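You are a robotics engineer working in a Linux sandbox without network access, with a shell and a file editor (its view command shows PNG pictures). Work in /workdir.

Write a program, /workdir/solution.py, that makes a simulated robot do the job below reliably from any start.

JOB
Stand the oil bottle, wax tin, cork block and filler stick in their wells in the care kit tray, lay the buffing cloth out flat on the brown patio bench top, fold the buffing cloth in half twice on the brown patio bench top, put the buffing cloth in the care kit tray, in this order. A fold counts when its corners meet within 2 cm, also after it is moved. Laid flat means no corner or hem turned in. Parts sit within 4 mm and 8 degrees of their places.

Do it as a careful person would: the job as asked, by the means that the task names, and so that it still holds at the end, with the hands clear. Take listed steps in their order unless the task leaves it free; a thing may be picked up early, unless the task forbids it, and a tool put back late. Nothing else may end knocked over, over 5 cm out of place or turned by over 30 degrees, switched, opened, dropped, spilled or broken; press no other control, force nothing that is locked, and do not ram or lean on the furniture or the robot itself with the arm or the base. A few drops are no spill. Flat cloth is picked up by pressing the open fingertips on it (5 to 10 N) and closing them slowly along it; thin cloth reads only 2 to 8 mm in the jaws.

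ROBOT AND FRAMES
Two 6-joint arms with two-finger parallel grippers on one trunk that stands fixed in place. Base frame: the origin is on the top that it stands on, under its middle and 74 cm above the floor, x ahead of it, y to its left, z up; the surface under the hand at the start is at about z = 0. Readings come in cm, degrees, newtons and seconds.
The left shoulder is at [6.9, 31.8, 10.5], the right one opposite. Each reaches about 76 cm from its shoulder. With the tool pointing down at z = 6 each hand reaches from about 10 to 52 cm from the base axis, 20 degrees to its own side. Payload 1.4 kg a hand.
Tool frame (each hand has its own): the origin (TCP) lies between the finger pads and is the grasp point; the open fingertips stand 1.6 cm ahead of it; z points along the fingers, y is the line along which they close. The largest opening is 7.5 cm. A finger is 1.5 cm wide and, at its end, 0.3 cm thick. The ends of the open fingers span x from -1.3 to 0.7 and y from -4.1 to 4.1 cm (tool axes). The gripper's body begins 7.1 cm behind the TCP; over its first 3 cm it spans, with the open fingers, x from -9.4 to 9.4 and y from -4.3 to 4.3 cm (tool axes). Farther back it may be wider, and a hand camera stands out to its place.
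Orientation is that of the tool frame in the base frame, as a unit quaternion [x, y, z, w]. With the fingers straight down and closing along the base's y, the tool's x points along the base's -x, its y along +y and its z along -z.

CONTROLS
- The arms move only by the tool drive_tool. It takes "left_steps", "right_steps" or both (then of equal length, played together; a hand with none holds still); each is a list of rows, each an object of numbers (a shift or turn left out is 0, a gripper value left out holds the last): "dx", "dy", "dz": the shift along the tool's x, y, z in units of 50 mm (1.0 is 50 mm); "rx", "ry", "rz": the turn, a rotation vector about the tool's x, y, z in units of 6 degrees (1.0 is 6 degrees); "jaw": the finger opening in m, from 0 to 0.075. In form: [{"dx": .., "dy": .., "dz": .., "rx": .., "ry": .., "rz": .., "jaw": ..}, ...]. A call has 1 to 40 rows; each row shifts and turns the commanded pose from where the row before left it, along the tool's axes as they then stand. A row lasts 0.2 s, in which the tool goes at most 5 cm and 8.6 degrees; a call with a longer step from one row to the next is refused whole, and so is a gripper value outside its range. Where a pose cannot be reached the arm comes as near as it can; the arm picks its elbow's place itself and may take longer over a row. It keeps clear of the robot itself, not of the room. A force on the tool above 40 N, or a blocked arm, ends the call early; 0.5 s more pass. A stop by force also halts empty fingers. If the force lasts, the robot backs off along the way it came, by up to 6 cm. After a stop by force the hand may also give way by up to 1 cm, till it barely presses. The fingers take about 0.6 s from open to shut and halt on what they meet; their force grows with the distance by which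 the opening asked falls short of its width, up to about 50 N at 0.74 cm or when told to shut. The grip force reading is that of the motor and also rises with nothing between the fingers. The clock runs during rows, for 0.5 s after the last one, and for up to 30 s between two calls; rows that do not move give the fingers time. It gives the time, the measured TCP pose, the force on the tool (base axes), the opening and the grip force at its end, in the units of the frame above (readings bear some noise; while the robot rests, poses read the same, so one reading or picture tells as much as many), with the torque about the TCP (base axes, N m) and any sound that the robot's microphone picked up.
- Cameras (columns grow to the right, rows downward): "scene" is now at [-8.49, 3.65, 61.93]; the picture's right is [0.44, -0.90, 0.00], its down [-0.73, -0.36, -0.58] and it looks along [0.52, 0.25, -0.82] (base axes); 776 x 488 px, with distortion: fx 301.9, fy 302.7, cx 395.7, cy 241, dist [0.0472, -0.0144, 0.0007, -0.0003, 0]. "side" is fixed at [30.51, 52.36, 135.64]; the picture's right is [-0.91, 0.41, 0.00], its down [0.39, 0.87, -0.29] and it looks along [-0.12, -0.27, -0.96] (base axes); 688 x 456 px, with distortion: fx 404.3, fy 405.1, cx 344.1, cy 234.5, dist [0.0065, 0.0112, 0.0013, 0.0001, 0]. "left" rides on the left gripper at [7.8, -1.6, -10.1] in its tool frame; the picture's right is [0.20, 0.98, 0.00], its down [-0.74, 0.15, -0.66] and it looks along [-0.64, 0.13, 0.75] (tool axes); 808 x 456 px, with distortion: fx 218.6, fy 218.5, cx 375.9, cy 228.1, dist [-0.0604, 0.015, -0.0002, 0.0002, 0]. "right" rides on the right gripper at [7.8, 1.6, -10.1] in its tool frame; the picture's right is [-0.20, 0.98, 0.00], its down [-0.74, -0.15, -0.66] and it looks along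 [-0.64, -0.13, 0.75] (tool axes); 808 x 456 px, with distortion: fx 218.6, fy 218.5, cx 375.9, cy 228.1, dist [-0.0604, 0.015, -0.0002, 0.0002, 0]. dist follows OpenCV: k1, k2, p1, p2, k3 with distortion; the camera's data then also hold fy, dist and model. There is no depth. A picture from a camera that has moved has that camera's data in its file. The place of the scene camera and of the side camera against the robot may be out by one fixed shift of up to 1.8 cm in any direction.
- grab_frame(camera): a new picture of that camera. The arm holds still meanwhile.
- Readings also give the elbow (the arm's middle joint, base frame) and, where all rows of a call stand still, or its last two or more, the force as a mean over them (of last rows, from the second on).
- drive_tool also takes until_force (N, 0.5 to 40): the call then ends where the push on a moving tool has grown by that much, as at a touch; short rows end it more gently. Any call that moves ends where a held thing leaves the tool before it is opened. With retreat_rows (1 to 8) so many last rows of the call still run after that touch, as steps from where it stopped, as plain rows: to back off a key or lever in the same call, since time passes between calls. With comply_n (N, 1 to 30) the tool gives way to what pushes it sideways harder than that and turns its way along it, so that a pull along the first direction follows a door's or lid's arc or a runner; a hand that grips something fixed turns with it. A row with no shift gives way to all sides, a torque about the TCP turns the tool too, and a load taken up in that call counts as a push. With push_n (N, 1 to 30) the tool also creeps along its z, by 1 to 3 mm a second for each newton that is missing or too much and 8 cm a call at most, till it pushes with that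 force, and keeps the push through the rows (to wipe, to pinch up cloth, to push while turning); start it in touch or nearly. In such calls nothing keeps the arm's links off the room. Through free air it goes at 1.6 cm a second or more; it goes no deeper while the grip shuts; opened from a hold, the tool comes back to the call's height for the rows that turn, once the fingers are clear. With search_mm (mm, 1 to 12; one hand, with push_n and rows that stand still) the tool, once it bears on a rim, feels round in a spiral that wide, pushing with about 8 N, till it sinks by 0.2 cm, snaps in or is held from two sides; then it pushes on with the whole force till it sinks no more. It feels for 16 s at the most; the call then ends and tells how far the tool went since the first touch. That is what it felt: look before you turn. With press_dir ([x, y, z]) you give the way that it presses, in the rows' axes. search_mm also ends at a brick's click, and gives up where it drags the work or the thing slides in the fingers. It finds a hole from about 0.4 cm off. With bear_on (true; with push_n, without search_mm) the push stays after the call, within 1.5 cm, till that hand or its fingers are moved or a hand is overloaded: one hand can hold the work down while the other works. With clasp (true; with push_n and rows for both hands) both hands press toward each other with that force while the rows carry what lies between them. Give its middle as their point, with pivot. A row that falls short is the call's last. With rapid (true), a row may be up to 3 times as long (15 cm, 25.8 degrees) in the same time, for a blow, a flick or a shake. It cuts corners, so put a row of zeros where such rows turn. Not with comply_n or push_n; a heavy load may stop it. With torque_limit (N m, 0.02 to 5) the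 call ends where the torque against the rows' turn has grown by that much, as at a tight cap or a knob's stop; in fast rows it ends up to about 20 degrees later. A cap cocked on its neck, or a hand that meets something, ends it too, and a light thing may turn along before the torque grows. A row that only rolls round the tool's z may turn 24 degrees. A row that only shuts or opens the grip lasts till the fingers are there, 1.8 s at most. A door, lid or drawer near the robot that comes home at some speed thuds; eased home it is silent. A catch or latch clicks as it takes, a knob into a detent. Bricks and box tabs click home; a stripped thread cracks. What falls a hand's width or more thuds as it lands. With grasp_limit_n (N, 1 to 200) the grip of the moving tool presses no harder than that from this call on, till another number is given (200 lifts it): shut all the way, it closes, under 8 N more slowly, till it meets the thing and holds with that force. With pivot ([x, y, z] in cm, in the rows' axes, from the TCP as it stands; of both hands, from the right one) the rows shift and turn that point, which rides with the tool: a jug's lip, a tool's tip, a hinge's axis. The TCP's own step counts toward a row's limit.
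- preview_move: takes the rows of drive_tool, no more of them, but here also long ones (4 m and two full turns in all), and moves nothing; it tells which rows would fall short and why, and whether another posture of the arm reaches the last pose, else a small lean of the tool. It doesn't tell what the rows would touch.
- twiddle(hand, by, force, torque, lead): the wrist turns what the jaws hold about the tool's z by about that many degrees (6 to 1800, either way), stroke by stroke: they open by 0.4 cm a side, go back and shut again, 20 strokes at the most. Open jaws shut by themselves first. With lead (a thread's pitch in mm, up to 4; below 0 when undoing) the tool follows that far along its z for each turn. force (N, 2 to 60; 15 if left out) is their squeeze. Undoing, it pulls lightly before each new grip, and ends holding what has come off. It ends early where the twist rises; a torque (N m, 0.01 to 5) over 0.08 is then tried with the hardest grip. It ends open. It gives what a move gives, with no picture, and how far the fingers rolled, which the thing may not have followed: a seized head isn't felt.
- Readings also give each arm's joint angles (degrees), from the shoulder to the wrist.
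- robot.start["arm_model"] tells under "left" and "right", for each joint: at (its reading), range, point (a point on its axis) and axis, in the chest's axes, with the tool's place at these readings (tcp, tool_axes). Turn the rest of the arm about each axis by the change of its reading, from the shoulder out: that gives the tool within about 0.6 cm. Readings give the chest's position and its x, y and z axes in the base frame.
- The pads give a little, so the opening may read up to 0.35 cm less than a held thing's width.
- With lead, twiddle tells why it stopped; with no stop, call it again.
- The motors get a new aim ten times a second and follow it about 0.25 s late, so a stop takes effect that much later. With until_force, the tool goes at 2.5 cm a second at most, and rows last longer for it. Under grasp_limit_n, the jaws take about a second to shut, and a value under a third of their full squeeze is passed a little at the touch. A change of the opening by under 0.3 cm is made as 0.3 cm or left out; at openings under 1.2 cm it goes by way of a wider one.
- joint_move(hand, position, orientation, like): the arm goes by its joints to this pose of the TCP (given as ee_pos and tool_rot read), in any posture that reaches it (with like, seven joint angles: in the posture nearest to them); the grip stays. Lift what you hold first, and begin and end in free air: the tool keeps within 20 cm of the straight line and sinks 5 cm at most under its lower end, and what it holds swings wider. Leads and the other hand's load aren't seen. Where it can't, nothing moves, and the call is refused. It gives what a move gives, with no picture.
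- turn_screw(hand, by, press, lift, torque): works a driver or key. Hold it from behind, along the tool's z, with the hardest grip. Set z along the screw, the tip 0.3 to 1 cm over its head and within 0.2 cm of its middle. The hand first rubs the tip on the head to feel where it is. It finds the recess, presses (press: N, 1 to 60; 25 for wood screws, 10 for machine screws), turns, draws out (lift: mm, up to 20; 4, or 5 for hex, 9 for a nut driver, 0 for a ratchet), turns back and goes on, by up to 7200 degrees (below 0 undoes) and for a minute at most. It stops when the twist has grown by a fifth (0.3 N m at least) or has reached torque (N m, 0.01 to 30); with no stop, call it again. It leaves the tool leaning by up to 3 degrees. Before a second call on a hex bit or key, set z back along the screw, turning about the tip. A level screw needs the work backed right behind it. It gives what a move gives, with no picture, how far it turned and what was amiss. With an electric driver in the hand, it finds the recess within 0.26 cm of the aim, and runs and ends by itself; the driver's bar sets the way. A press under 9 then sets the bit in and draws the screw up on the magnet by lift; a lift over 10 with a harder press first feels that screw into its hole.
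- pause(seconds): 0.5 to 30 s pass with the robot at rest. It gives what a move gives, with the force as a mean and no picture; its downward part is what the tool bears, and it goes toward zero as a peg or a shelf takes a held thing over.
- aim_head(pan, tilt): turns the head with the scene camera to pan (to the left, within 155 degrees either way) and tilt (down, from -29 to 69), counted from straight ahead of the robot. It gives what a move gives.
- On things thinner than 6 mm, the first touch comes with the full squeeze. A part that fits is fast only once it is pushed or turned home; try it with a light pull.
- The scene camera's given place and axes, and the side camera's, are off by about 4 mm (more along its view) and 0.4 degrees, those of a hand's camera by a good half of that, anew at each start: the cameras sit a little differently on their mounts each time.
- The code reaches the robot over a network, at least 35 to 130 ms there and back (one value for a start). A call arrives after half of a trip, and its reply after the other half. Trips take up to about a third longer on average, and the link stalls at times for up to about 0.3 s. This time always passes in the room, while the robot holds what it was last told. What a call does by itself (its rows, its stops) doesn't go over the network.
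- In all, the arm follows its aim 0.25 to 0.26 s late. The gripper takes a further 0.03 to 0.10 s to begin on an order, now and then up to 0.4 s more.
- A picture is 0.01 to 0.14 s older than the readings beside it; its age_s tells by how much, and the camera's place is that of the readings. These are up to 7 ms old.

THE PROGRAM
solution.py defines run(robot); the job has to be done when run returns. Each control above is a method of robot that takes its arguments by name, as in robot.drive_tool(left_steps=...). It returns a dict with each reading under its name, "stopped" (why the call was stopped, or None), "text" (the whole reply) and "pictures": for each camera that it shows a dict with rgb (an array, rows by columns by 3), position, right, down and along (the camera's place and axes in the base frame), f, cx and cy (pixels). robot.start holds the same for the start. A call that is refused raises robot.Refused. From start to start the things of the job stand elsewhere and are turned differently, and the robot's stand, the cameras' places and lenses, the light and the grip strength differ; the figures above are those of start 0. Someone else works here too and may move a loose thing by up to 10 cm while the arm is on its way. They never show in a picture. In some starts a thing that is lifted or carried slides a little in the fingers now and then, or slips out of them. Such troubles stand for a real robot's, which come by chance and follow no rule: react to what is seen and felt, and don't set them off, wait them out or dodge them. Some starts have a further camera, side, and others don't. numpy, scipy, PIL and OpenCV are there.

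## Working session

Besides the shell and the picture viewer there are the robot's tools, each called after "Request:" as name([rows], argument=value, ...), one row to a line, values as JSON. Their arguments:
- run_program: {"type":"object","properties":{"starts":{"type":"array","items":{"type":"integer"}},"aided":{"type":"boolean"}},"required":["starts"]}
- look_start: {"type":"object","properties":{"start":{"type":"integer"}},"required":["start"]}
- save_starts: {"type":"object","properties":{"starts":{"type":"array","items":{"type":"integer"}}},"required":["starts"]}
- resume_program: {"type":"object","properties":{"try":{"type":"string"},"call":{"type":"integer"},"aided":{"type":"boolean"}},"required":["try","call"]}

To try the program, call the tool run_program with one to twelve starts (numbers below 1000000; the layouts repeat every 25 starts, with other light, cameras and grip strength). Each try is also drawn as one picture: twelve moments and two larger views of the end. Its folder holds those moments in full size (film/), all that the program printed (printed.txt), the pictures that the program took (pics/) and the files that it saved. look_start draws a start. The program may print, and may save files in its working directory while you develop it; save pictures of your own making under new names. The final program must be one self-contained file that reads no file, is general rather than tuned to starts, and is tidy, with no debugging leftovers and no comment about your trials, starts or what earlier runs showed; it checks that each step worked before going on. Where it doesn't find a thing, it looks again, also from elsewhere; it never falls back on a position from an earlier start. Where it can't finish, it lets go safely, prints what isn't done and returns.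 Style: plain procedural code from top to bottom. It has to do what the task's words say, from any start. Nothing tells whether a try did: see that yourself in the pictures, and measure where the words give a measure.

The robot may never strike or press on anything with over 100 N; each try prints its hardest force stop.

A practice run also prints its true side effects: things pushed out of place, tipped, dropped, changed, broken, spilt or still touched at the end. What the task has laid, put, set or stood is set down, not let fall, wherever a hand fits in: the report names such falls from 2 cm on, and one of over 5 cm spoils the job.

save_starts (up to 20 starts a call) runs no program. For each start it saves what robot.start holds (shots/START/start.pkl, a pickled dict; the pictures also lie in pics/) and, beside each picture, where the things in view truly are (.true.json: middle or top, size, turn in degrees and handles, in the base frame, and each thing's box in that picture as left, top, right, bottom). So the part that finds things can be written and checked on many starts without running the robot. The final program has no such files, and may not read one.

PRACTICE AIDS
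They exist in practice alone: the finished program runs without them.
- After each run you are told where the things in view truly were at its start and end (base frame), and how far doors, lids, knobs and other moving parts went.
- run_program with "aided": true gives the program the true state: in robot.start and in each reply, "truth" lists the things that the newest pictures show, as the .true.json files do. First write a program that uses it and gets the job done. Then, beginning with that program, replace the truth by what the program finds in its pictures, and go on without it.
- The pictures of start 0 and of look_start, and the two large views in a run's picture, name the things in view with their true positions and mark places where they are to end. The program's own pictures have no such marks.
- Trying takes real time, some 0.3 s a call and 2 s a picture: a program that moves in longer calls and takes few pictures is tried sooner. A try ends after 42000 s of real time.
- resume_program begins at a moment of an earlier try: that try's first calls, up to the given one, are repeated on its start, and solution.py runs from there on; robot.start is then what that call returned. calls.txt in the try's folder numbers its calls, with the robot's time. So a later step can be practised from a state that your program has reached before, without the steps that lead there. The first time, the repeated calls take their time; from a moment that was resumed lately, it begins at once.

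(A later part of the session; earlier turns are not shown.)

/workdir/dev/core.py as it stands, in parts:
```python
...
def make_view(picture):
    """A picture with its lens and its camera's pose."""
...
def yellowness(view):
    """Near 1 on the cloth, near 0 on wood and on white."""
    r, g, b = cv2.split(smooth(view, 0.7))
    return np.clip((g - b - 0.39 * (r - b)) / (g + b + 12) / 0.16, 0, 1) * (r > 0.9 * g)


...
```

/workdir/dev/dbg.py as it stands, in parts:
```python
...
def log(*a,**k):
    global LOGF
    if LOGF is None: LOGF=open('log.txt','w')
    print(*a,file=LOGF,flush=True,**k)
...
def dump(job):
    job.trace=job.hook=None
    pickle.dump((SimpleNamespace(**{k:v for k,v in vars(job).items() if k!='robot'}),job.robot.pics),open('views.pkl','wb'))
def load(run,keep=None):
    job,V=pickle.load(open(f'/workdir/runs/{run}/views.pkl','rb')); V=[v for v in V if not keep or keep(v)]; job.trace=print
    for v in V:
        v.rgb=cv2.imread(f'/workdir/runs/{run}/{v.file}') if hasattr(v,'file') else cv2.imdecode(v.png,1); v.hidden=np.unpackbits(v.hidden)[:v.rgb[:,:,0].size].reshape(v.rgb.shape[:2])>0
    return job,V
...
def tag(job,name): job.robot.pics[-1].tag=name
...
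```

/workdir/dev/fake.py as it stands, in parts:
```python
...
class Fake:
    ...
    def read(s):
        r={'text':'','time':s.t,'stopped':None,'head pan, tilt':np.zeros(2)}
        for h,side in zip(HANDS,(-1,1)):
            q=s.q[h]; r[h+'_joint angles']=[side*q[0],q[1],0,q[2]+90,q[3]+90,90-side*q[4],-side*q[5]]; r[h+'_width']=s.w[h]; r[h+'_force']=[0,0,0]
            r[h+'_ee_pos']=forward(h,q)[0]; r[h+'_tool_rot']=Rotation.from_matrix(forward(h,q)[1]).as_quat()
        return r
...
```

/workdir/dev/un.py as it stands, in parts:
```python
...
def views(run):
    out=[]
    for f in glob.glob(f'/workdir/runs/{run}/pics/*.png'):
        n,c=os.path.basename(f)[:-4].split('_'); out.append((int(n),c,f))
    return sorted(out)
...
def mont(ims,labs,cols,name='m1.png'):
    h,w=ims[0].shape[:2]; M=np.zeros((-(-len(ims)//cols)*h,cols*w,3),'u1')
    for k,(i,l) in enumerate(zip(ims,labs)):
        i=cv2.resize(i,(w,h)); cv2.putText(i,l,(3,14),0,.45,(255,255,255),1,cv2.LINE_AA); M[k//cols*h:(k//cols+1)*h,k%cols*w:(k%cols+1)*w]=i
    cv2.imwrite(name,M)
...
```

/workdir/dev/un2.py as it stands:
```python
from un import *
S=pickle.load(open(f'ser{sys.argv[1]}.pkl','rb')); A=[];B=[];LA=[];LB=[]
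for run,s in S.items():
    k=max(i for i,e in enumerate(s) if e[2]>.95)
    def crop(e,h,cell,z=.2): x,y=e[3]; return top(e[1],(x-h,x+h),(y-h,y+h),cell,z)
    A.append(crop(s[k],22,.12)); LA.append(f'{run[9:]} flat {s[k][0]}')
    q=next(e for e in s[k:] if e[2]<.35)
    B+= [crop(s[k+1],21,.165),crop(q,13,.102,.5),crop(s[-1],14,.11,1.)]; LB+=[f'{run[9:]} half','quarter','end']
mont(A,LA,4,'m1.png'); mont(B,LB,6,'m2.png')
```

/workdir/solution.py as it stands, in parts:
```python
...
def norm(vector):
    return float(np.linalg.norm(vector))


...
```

```bash
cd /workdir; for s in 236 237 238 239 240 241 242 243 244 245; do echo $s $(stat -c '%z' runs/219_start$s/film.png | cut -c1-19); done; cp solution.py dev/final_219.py
python3 - <<'E'
import numpy as np
R={236:[[20.2, 4.5, 1.2], [20.1, 4.6, 0.7], [20.6, 4.4, 2.4], [21.9, 4.3, 0.9]],
237:[[14.8, 4.9, 0.7], [14.0, 5.0, 1.0], [13.6, 5.0, 0.7], [14.9, 4.7, 0.9]],
238:[[19.2, 8.3, 0.7], [19.6, 9.3, 2.1], [20.4, 7.3, 2.2], [17.9, 10.2, 1.2]],
239:[[21.3, 9.6, 1.8], [20.2, 9.5, 0.7], [20.5, 9.5, 1.2], [20.4, 9.8, 1.3]],
240:[[20.1, 8.8, 0.7], [20.5, 8.3, 1.7], [19.9, 8.2, 0.9], [20.2, 8.9, 0.9]],
241:[[19.6, 8.8, 0.7], [19.2, 9.2, 1.5], [18.9, 8.7, 0.8], [19.4, 9.0, 0.8]],
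242:[[20.1, 9.8, 1.4], [19.3, 10.4, 0.7], [19.2, 10.3, 1.0], [20.3, 9.5, 1.2]],
243:[[19.9, 14.2, 1.2], [19.9, 14.7, 1.0], [19.7, 14.6, 0.7], [20.2, 14.4, 1.3]],
244:[[19.2, 8.9, 1.0], [19.4, 9.0, 0.9], [19.4, 9.1, 0.7], [19.6, 8.8, 1.2]],
245:[[19.7, 14.3, 0.8], [19.6, 13.9, 0.9], [20.2, 14.0, 1.1], [19.7, 14.4, 0.7]]}
for k,C in R.items():
    C=np.array(C); print(k,np.linalg.norm(C[:,None]-C,axis=-1).max().round(3))
E
cd dev; python3 un.py 219; python3 un2.py 219
```

```text
236 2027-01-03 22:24:09
237 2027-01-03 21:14:53
238 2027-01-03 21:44:11
239 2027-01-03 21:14:32
240 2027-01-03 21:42:28
241 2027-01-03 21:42:53
242 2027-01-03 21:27:38
243 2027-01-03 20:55:16
244 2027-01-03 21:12:20
245 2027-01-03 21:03:58
236 1.987
237 1.349
238 3.957
239 1.559
240 1.187
241 0.98
242 1.435
243 0.806
244 0.616
245 0.755
219_start236 248:0.35 274:0.69 300:0.29 336:0.38 361:0.37 394:0.45 402:0.43 427:0.75 450:0.87 480:0.92 488:0.90 496:0.85 516:1.02 549:1.02 557:0.88 565:0.83 587:0.97 595:0.99 603:1.00 625:1.02 665:1.03 689:0.54 697:0.52 705:0.53 755:0.26 757:0.26 765:0.26 773:0.26 781:0.26 790:0.26 812:0.33 838:0.33 866:0.49 886:0.90 894:0.80 902:0.73 926:0.93 934:0.84 942:0.74 964:0.95 972:0.93 980:0.94 1001:1.03 1033:1.03 1044:1.04 1068:0.54 1076:0.52 1084:0.53 1133:0.27 1135:0.27 1143:0.26 1151:0.26 1159:0.27 1168:0.27 1188:0.47 1209:0.54 1226:0.53 1248:1.00 1280:1.00 1290:1.01 1314:0.53 1322:0.52 1330:0.52 1379:0.27 1381:0.27 1389:0.27 1397:0.26 1405:0.26 1413:0.26 1440:0.28 1446:0.28 1447:0.28 1448:0.28 1449:0.28
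219_start237 264:0.39 291:0.63 313:0.82 335:0.86 343:0.71 351:0.73 377:0.80 398:0.89 420:0.93 428:0.89 436:0.86 457:0.97 496:0.98 507:1.00 515:1.00 539:0.52 547:0.49 597:0.27 599:0.27 607:0.26 615:0.26 643:0.28 649:0.28 650:0.28 651:0.28 652:0.28
219_start238 231:0.23 254:0.70 278:0.96 287:0.88 295:0.83 317:1.02 350:1.02 375:0.53 383:0.52 434:0.26 436:0.27 444:0.26 452:0.26 461:0.26 482:0.35 505:0.58 532:0.53 568:0.55 590:0.86 598:0.92 606:0.95 626:0.99 650:0.99 658:0.95 666:0.94 686:1.02 707:1.02 715:0.90 723:0.89 743:1.01 775:1.01 799:0.53 807:0.51 815:0.52 865:0.26 867:0.27 875:0.26 883:0.27 891:0.27 917:0.28 923:0.28 924:0.28 925:0.28 926:0.28
219_start239 232:0.23 261:0.39 291:0.76 327:0.74 348:0.84 369:0.98 402:0.99 412:1.00 434:0.71 456:0.97 489:0.99 514:0.53 522:0.52 591:0.26 593:0.26 601:0.26 628:0.27 634:0.27 635:0.27 636:0.27 637:0.27
219_start240 225:0.35 269:0.49 292:0.97 309:1.02 330:0.87 338:0.88 359:1.02 392:1.02 403:1.02 413:1.02 424:1.02 449:0.53 457:0.53 508:0.26 510:0.27 518:0.26 526:0.26 535:0.26 556:0.40 576:0.88 584:0.85 592:0.77 624:0.80 644:0.96 664:1.01 696:1.01 705:1.02 729:0.54 737:0.52 787:0.27 789:0.27 797:0.26 805:0.26 831:0.28 837:0.28 838:0.31 839:0.28 840:0.28
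219_start241 221:0.31 255:0.62 277:0.75 298:0.88 320:0.91 328:0.83 336:0.82 357:0.91 365:0.78 373:0.78 395:0.90 403:0.88 424:1.02 436:1.01 444:0.90 452:0.87 474:1.02 507:1.02 517:1.04 541:0.53 549:0.53 599:0.27 601:0.26 609:0.26 617:0.26 626:0.27 646:0.38 668:0.91 676:0.89 684:0.93 705:1.04 737:1.04 761:0.55 769:0.51 819:0.27 821:0.27 829:0.26 837:0.26 863:0.28 869:0.28 870:0.28 871:0.28 872:0.28
219_start242 229:0.25 254:0.62 277:0.97 286:0.92 294:0.87 316:1.04 349:1.04 374:0.55 382:0.53 417:0.53 447:0.44 470:0.52 494:0.42 502:0.47 523:1.01 556:1.02 566:1.03 590:0.54 598:0.53 648:0.27 650:0.27 658:0.26 666:0.26 693:0.28 699:0.28 700:0.28 701:0.28 702:0.28
219_start243 225:0.30 256:0.49 284:0.97 324:0.99 332:1.01 353:1.06 386:1.06 411:0.55 419:0.54 470:0.27 472:0.27 480:0.26 488:0.26 496:0.26 523:0.29 529:0.29 530:0.29 531:0.29 532:0.29
219_start244 224:0.35 251:0.66 273:0.96 294:1.04 306:1.03 314:0.95 322:0.96 343:1.02 381:1.02 389:0.85 397:0.75 419:0.97 427:0.95 435:0.99 456:1.05 489:1.05 514:0.55 522:0.54 530:0.54 580:0.27 582:0.27 590:0.26 598:0.26 625:0.28 631:0.28 632:0.28 633:0.28 634:0.28
219_start245 234:0.22 260:0.27 282:0.47 303:0.91 324:0.95 357:0.95 378:0.98 417:0.98 427:0.98 452:0.53 460:0.51 511:0.26 513:0.26 521:0.25 529:0.25 556:0.27 562:0.27 563:0.27 564:0.27 565:0.27
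```

View /workdir/dev/m1.png

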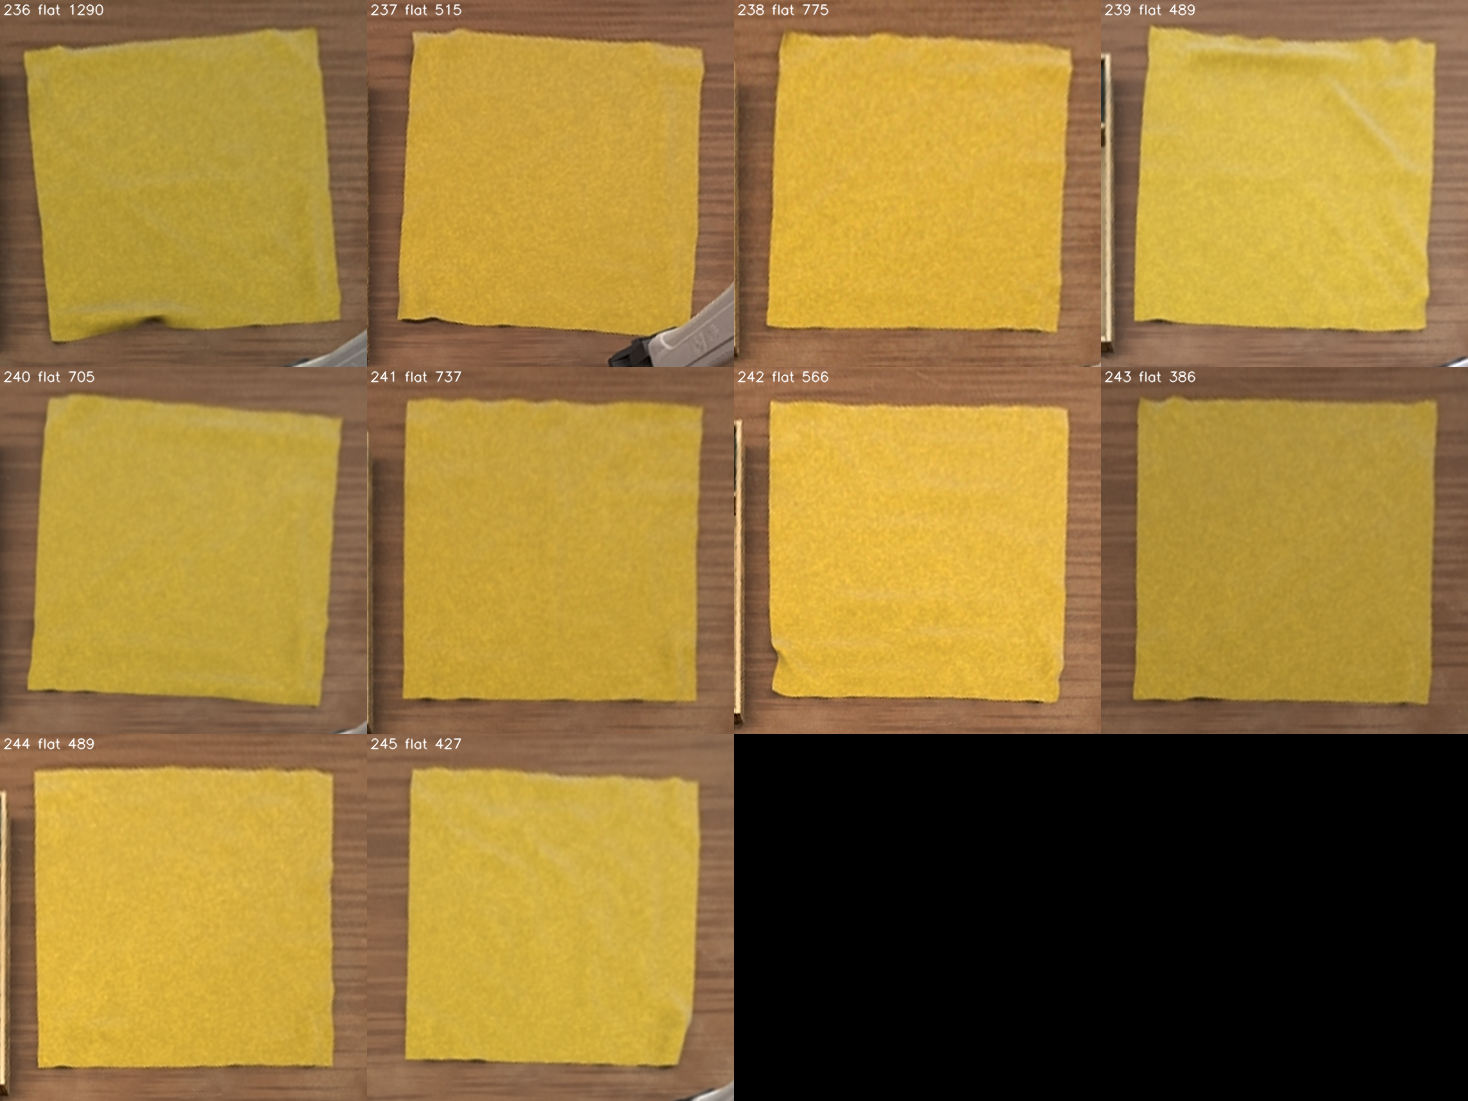

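View /workdir/dev/m2.png

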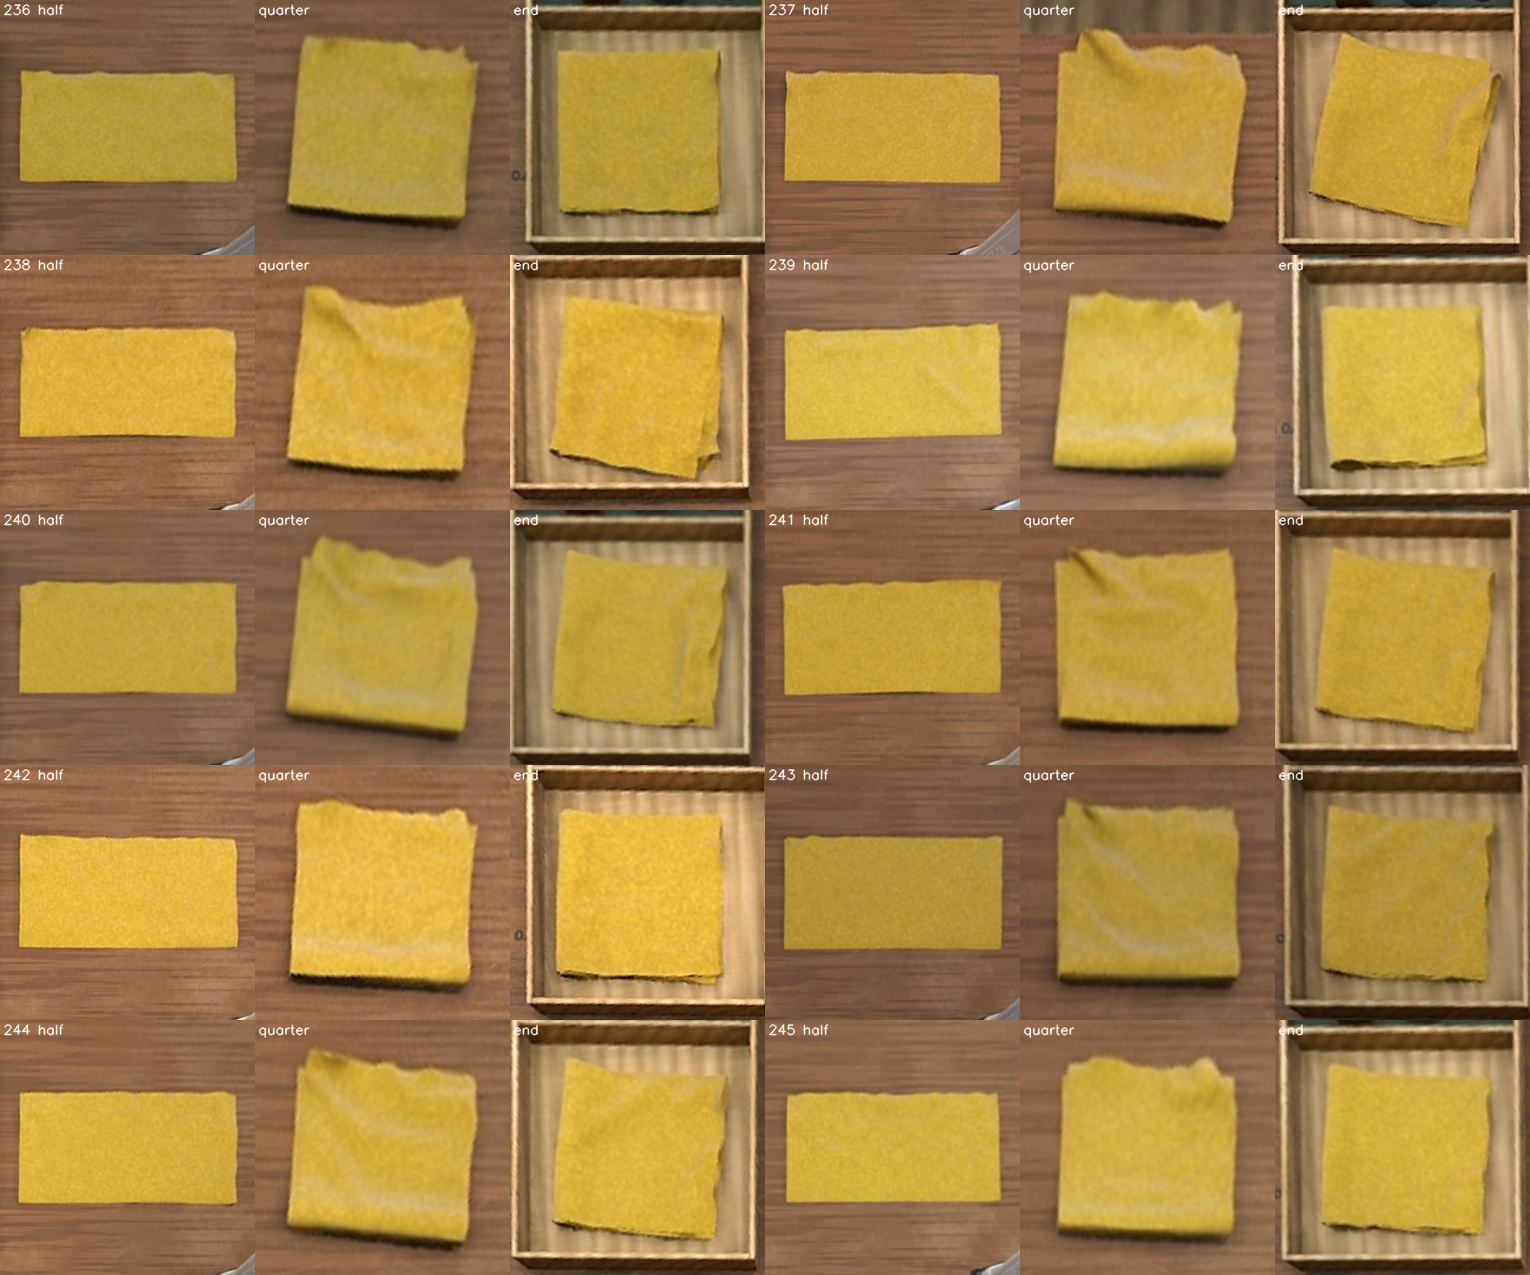

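```bash
cd /workdir/dev; cat sg.py | head -40; grep -n "def make_view" -A14 src/10_geometry.py; grep -n "def project" -A14 src/10_geometry.py;  grep -n "def on_plane" -A8 src/10_geometry.py; grep -n "def sample" -A8 src/10_geometry.py; grep -n "def grid_points" -A6 src/10_geometry.py; grep -n "def ground_level" -A8 src/*.py; grep -l "stagger" ../runs/*/log.txt | cut -d/ -f3 | cut -c1-3 | uniq -c
```

```text
from show import *
def edge_profiles(view,corner,outward):
    light,yellow=np.log(smooth(view,.6)[...,:2].sum(-1)+10),cloth_hue(view); R=[]
    depths,runs=np.arange(-3.5,6,.05),np.arange(2,6.5,.15)
    for facing,side in (outward,outward[::-1]):
        P=np.array([corner-(depths[:,None]+s*(runs-runs[0]))[...,None]*facing-runs[:,None]*side for s in np.linspace(-.3,.3,21)])
        pix=project(view,P.reshape(-1,len(runs),3)); L,Y=(sample(x,pix).reshape(P.shape[:3]) for x in (light,yellow))
        step=np.roll(L,-3,1)-L; on=np.minimum(np.roll(Y,2,1),np.roll(Y,-3,1))>.5
        resp=np.percentile(step*on,30,axis=2).max(0); outer=np.argmax((Y[10,:,:6]>.5).mean(1)>.5)
        R.append((depths,resp,outer,sample(view.rgb.astype(np.float32),project(view,corner-depths[:,None,None]*facing-np.arange(-1,7,.05)[:,None]*side))))
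    return R
ims=[];lab=[]
for d in sorted(sum([glob.glob(f'/workdir/runs/{r}*') for r in sys.argv[1].split(',')],[])):
    run=d.split('/')[-1]; job,V=load(run,lambda v:v.tag in ('pt0','pb0'))
    for v in V:
        C=np.array(v.truth['buffing cloth']['own_corners']); c=at_height(C.min(0),.4+.6*(v.tag=='pb0')); O=np.array([(0,-1.,0),(-1.,0,0)]); im=[]
        for o,(D,resp,outer,pic) in zip(O,edge_profiles(v,c,O)):
            p=np.ascontiguousarray(np.clip(pic.transpose(1,0,2)[...,::-1]*1.3,0,255).astype(np.uint8))
            cv2.polylines(p,[np.c_[np.arange(len(D)),150-resp*1000].astype(np.int32)],False,(255,0,0)); cv2.line(p,(0,130),(190,130),(0,255,0)); cv2.line(p,(int(outer),0),(int(outer),12),(255,255,255))
            for q in C: x=int(((c-q)@o+3.5)/.05); cv2.line(p,(x,152),(x,160),(0,0,255))
            im.append(p)
        ims.append(np.hstack(im)); lab.append(f'{run[9:]} {v.tag} {np.linalg.norm(C[:,None]-C,axis=-1).max():.1f}')
mont(ims,3,1.5,'m1.png',lab)
169:def make_view(picture):
170-    """A picture with its lens and its camera's pose."""
171-    return SimpleNamespace(
172-        rgb=np.ascontiguousarray(picture["rgb"]), pose=given_pose(picture), given=given_pose(picture),
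173-        focal=np.array([picture["f"], picture.get("fy", picture["f"])]),
174-        centre=np.array([picture["cx"], picture["cy"]]),
175-        dist=np.array(picture.get("dist", np.zeros(5)), float), hidden=np.zeros(picture["rgb"].shape[:2], bool))
176-
177-
178-def project(view, points, pose=None):
179-    """Pixel positions of points; those behind the camera land far outside the picture."""
180-    position, axes = pose or view.pose
181-    local = (np.asarray(points, float) - position) @ axes
182-    depth = np.maximum(local[..., 2], 1e-3)
183-    x, y = local[..., 0] / depth, local[..., 1] / depth
178:def project(view, points, pose=None):
179-    """Pixel positions of points; those behind the camera land far outside the picture."""
180-    position, axes = pose or view.pose
181-    local = (np.asarray(points, float) - position) @ axes
182-    depth = np.maximum(local[..., 2], 1e-3)
183-    x, y = local[..., 0] / depth, local[..., 1] / depth
184-    k1, k2, p1, p2, k3 = view.dist
185-    r2 = np.minimum(x * x + y * y, 4 if k2 < 0 else 9)
186-    gain = 1 + r2 * (k1 + r2 * (k2 + r2 * k3))
187-    u = x * gain + 2 * p1 * x * y + p2 * (r2 + 2 * x * x)
188-    v = y * gain + 2 * p2 * x * y + p1 * (r2 + 2 * y * y)
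189-    return np.stack([u, v], -1) * view.focal + view.centre
190-
191-
192-def rays(view, pixels):
199:def on_plane(view, pixels, z):
200-    """The points at height z that the pixels show."""
201-    ray = rays(view, pixels)
202-    return view.pose[0] + ray * ((z - view.pose[0][2]) / np.minimum(ray[..., 2], -1e-3))[..., None]
203-
204-
205-def sample(image, pixels, outside=0.0):
206-    """Interpolated values of a float image at an array of pixel positions."""
207-    pixels = np.asarray(pixels, np.float32)
205:def sample(image, pixels, outside=0.0):
206-    """Interpolated values of a float image at an array of pixel positions."""
207-    pixels = np.asarray(pixels, np.float32)
208-    count = pixels.size // 2
209-    flat = np.zeros((count // 1024 + 1, 1024, 2), np.float32)
210-    flat.reshape(-1, 2)[:count] = np.clip(pixels.reshape(-1, 2), -1e4, 1e4)
211-    values = cv2.remap(image, flat, None, cv2.INTER_LINEAR, borderValue=(outside,) * 3)
212-    return values.reshape(-1, *image.shape[2:])[:count].reshape(pixels.shape[:-1] + image.shape[2:])
213-
80:def grid_points(xs, ys, cell, z=0.0):
81-    """A level grid of points; x grows with the rows and y with the columns."""
82-    x, y = np.mgrid[xs[0]:xs[1] + cell / 2:cell, ys[0]:ys[1] + cell / 2:cell]
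83-    return np.stack([x, y, np.full(x.shape, float(z))], -1)
84-
85-
86-# --------------------------------------------------------------------------- arm model
src/60_part_sight.py:62:def ground_level(job, points):
src/60_part_sight.py-63-    """The height of what lies under points: the bench, the tray's floor, its rack or its walls."""
src/60_part_sight.py-64-    local = place_points(invert(job.tray), points)
src/60_part_sight.py-65-    return np.select([inside(BAY_HALF, BAY_CENTRE, local), inside(RACK_HALF, RACK_CENTRE, local), inside(TRAY_HALF, (0, 0), local)],
src/60_part_sight.py-66-                     [TRAY_FLOOR, RACK_TOP, TRAY_HEIGHT], 0.0)
src/60_part_sight.py-67-
src/60_part_sight.py-68-
src/60_part_sight.py-69-def in_sight(job, view, points):
src/60_part_sight.py-70-    """Which points show in a picture, hidden neither by the hand nor by the tray."""
      1 215
     12 216
     10 217
```

```bash
cd /workdir/dev; cat > ds.py <<'E'
"""dataset of the loose corner seen by the right hand, with true corners"""
import dbg,core,un,json,glob,os,pickle,numpy as np,cv2
from core import *
T={221:[[34.3,6.3,1.1],[34.6,7.2,1.2],[35.1,6.8,0.8],[34.9,7.3,0.8]],222:[[18.9,9.6,1.0],[20.4,9.0,0.7],[20.4,8.7,0.9],[18.8,8.6,0.7]],223:[[18.9,8.6,1.5],[18.7,8.1,1.0],[19.7,7.5,0.9],[19.6,7.5,0.7]],224:[[20.1,9.1,1.2],[19.0,9.2,1.0],[19.8,8.9,0.8],[19.7,9.2,0.7]],225:[[19.3,10.2,0.8],[19.2,10.4,0.7],[18.7,8.9,1.8],[18.6,8.9,1.6]],226:[[20.1,9.0,1.7],[20.1,8.7,0.7],[20.1,8.6,0.9],[20.0,8.9,1.6]],227:[[20.0,8.7,0.7],[19.9,8.8,1.4],[20.0,8.5,1.0],[20.2,8.9,0.9]],228:[[24.1,-34.8,0.2],[23.8,-33.0,2.2],[24.4,-34.3,0.1],[24.4,-34.1,0.3]],229:[[20.6,8.9,1.0],[21.3,9.1,1.3],[20.5,9.2,0.7],[20.6,9.2,0.9]],230:[[20.1,8.1,1.1],[19.9,8.2,0.9],[19.8,8.4,0.9],[20.9,8.2,1.9]],231:[[14.4,4.4,0.9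],[15.1,4.2,1.5],[14.5,3.9,1.1],[14.8,4.4,1.0]],232:[[18.7,8.2,1.1],[19.0,7.7,1.0],[19.7,7.6,0.9],[19.7,7.9,0.7]],
236:[[20.2,4.5,1.2],[20.1,4.6,0.7],[20.6,4.4,2.4],[21.9,4.3,0.9]],237:[[14.8,4.9,0.7],[14.0,5.0,1.0],[13.6,5.0,0.7],[14.9,4.7,0.9]],238:[[19.2,8.3,0.7],[19.6,9.3,2.1],[20.4,7.3,2.2],[17.9,10.2,1.2]],239:[[21.3,9.6,1.8],[20.2,9.5,0.7],[20.5,9.5,1.2],[20.4,9.8,1.3]],240:[[20.1,8.8,0.7],[20.5,8.3,1.7],[19.9,8.2,0.9],[20.2,8.9,0.9]],241:[[19.6,8.8,0.7],[19.2,9.2,1.5],[18.9,8.7,0.8],[19.4,9.0,0.8]],242:[[20.1,9.8,1.4],[19.3,10.4,0.7],[19.2,10.3,1.0],[20.3,9.5,1.2]],243:[[19.9,14.2,1.2],[19.9,14.7,1.0],[19.7,14.6,0.7],[20.2,14.4,1.3]],244:[[19.2,8.9,1.0],[19.4,9.0,0.9],[19.4,9.1,0.7],[19.6,8.8,1.2]],245:[[19.7,14.3,0.8],[19.6,13.9,0.9],[20.2,14.0,1.1],[19.7,14.4,0.7]]}
def raw(f):
    j=json.load(open(f[:-4]+'.json')); j['rgb']=cv2.imread(f)[...,::-1].copy(); return make_view(j)
D=[]
for s,C in T.items():
    if s==221: continue
    run=os.path.basename(glob.glob(f'/workdir/runs/21[89]_start{s}')[0]); V=un.views(run); r=[v for v in V if v[1]=='right'][-1]; sc=[v for v in V if v[1]=='scene' and v[0]<r[0]][-1]
    D.append(SimpleNamespace(name=str(s),view=raw(r[2]),scene=raw(sc[2]),C=np.array(C),job=None))
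for f in sorted(glob.glob('/workdir/runs/2[01]*/log.txt')):
    if 'stagger' not in open(f).read() or not os.path.exists(f.replace('log.txt','views.pkl')): continue
    run=f.split('/')[-2]; job,V=dbg.load(run,lambda v:v.tag=='stag' or v.tag.startswith('stow'))
    for k,v in enumerate(V):
        if v.tag=='stag' and (k+1==len(V) or V[k+1].tag!='stag'):
            sc=[w for w in V[:k] if w.tag!='stag']
            if sc: D.append(SimpleNamespace(name=run[9:],view=v,scene=sc[-1],C=np.array(v.truth['buffing cloth']['own_corners']),job=job))
for d in D: d.max=np.linalg.norm(d.C[:,None]-d.C,axis=-1).max(); d.bay=d.C[:,1].mean()>-5
D.sort(key=lambda d:-d.max); pickle.dump(D,open('ds.pkl','wb')); print(len(D),sum(d.bay for d in D))
for bay,name in((1,'m1.png'),(0,'m2.png')):
    I=[];L=[]
    for d in D:
        if d.bay!=bay: continue
        m=cv2.morphologyEx((yellowness(d.view)>.8).astype('u1'),cv2.MORPH_OPEN,np.ones((3,3))); n,l,s,c=cv2.connectedComponentsWithStats(m); ys,xs=np.nonzero(l==1+s[1:,4].argmax()); y=max(ys.min(),15); x=int(xs[ys<ys.min()+25].mean())
        I.append(cv2.resize(d.view.rgb[y-15:y+75,x-55:x+55,::-1],(220,180),interpolation=cv2.INTER_CUBIC)); L.append(f'{d.name} {d.max:.1f}')
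    un.mont(I[:49],L,7,name)
E
python3 ds.py
```

```text
71 43
```

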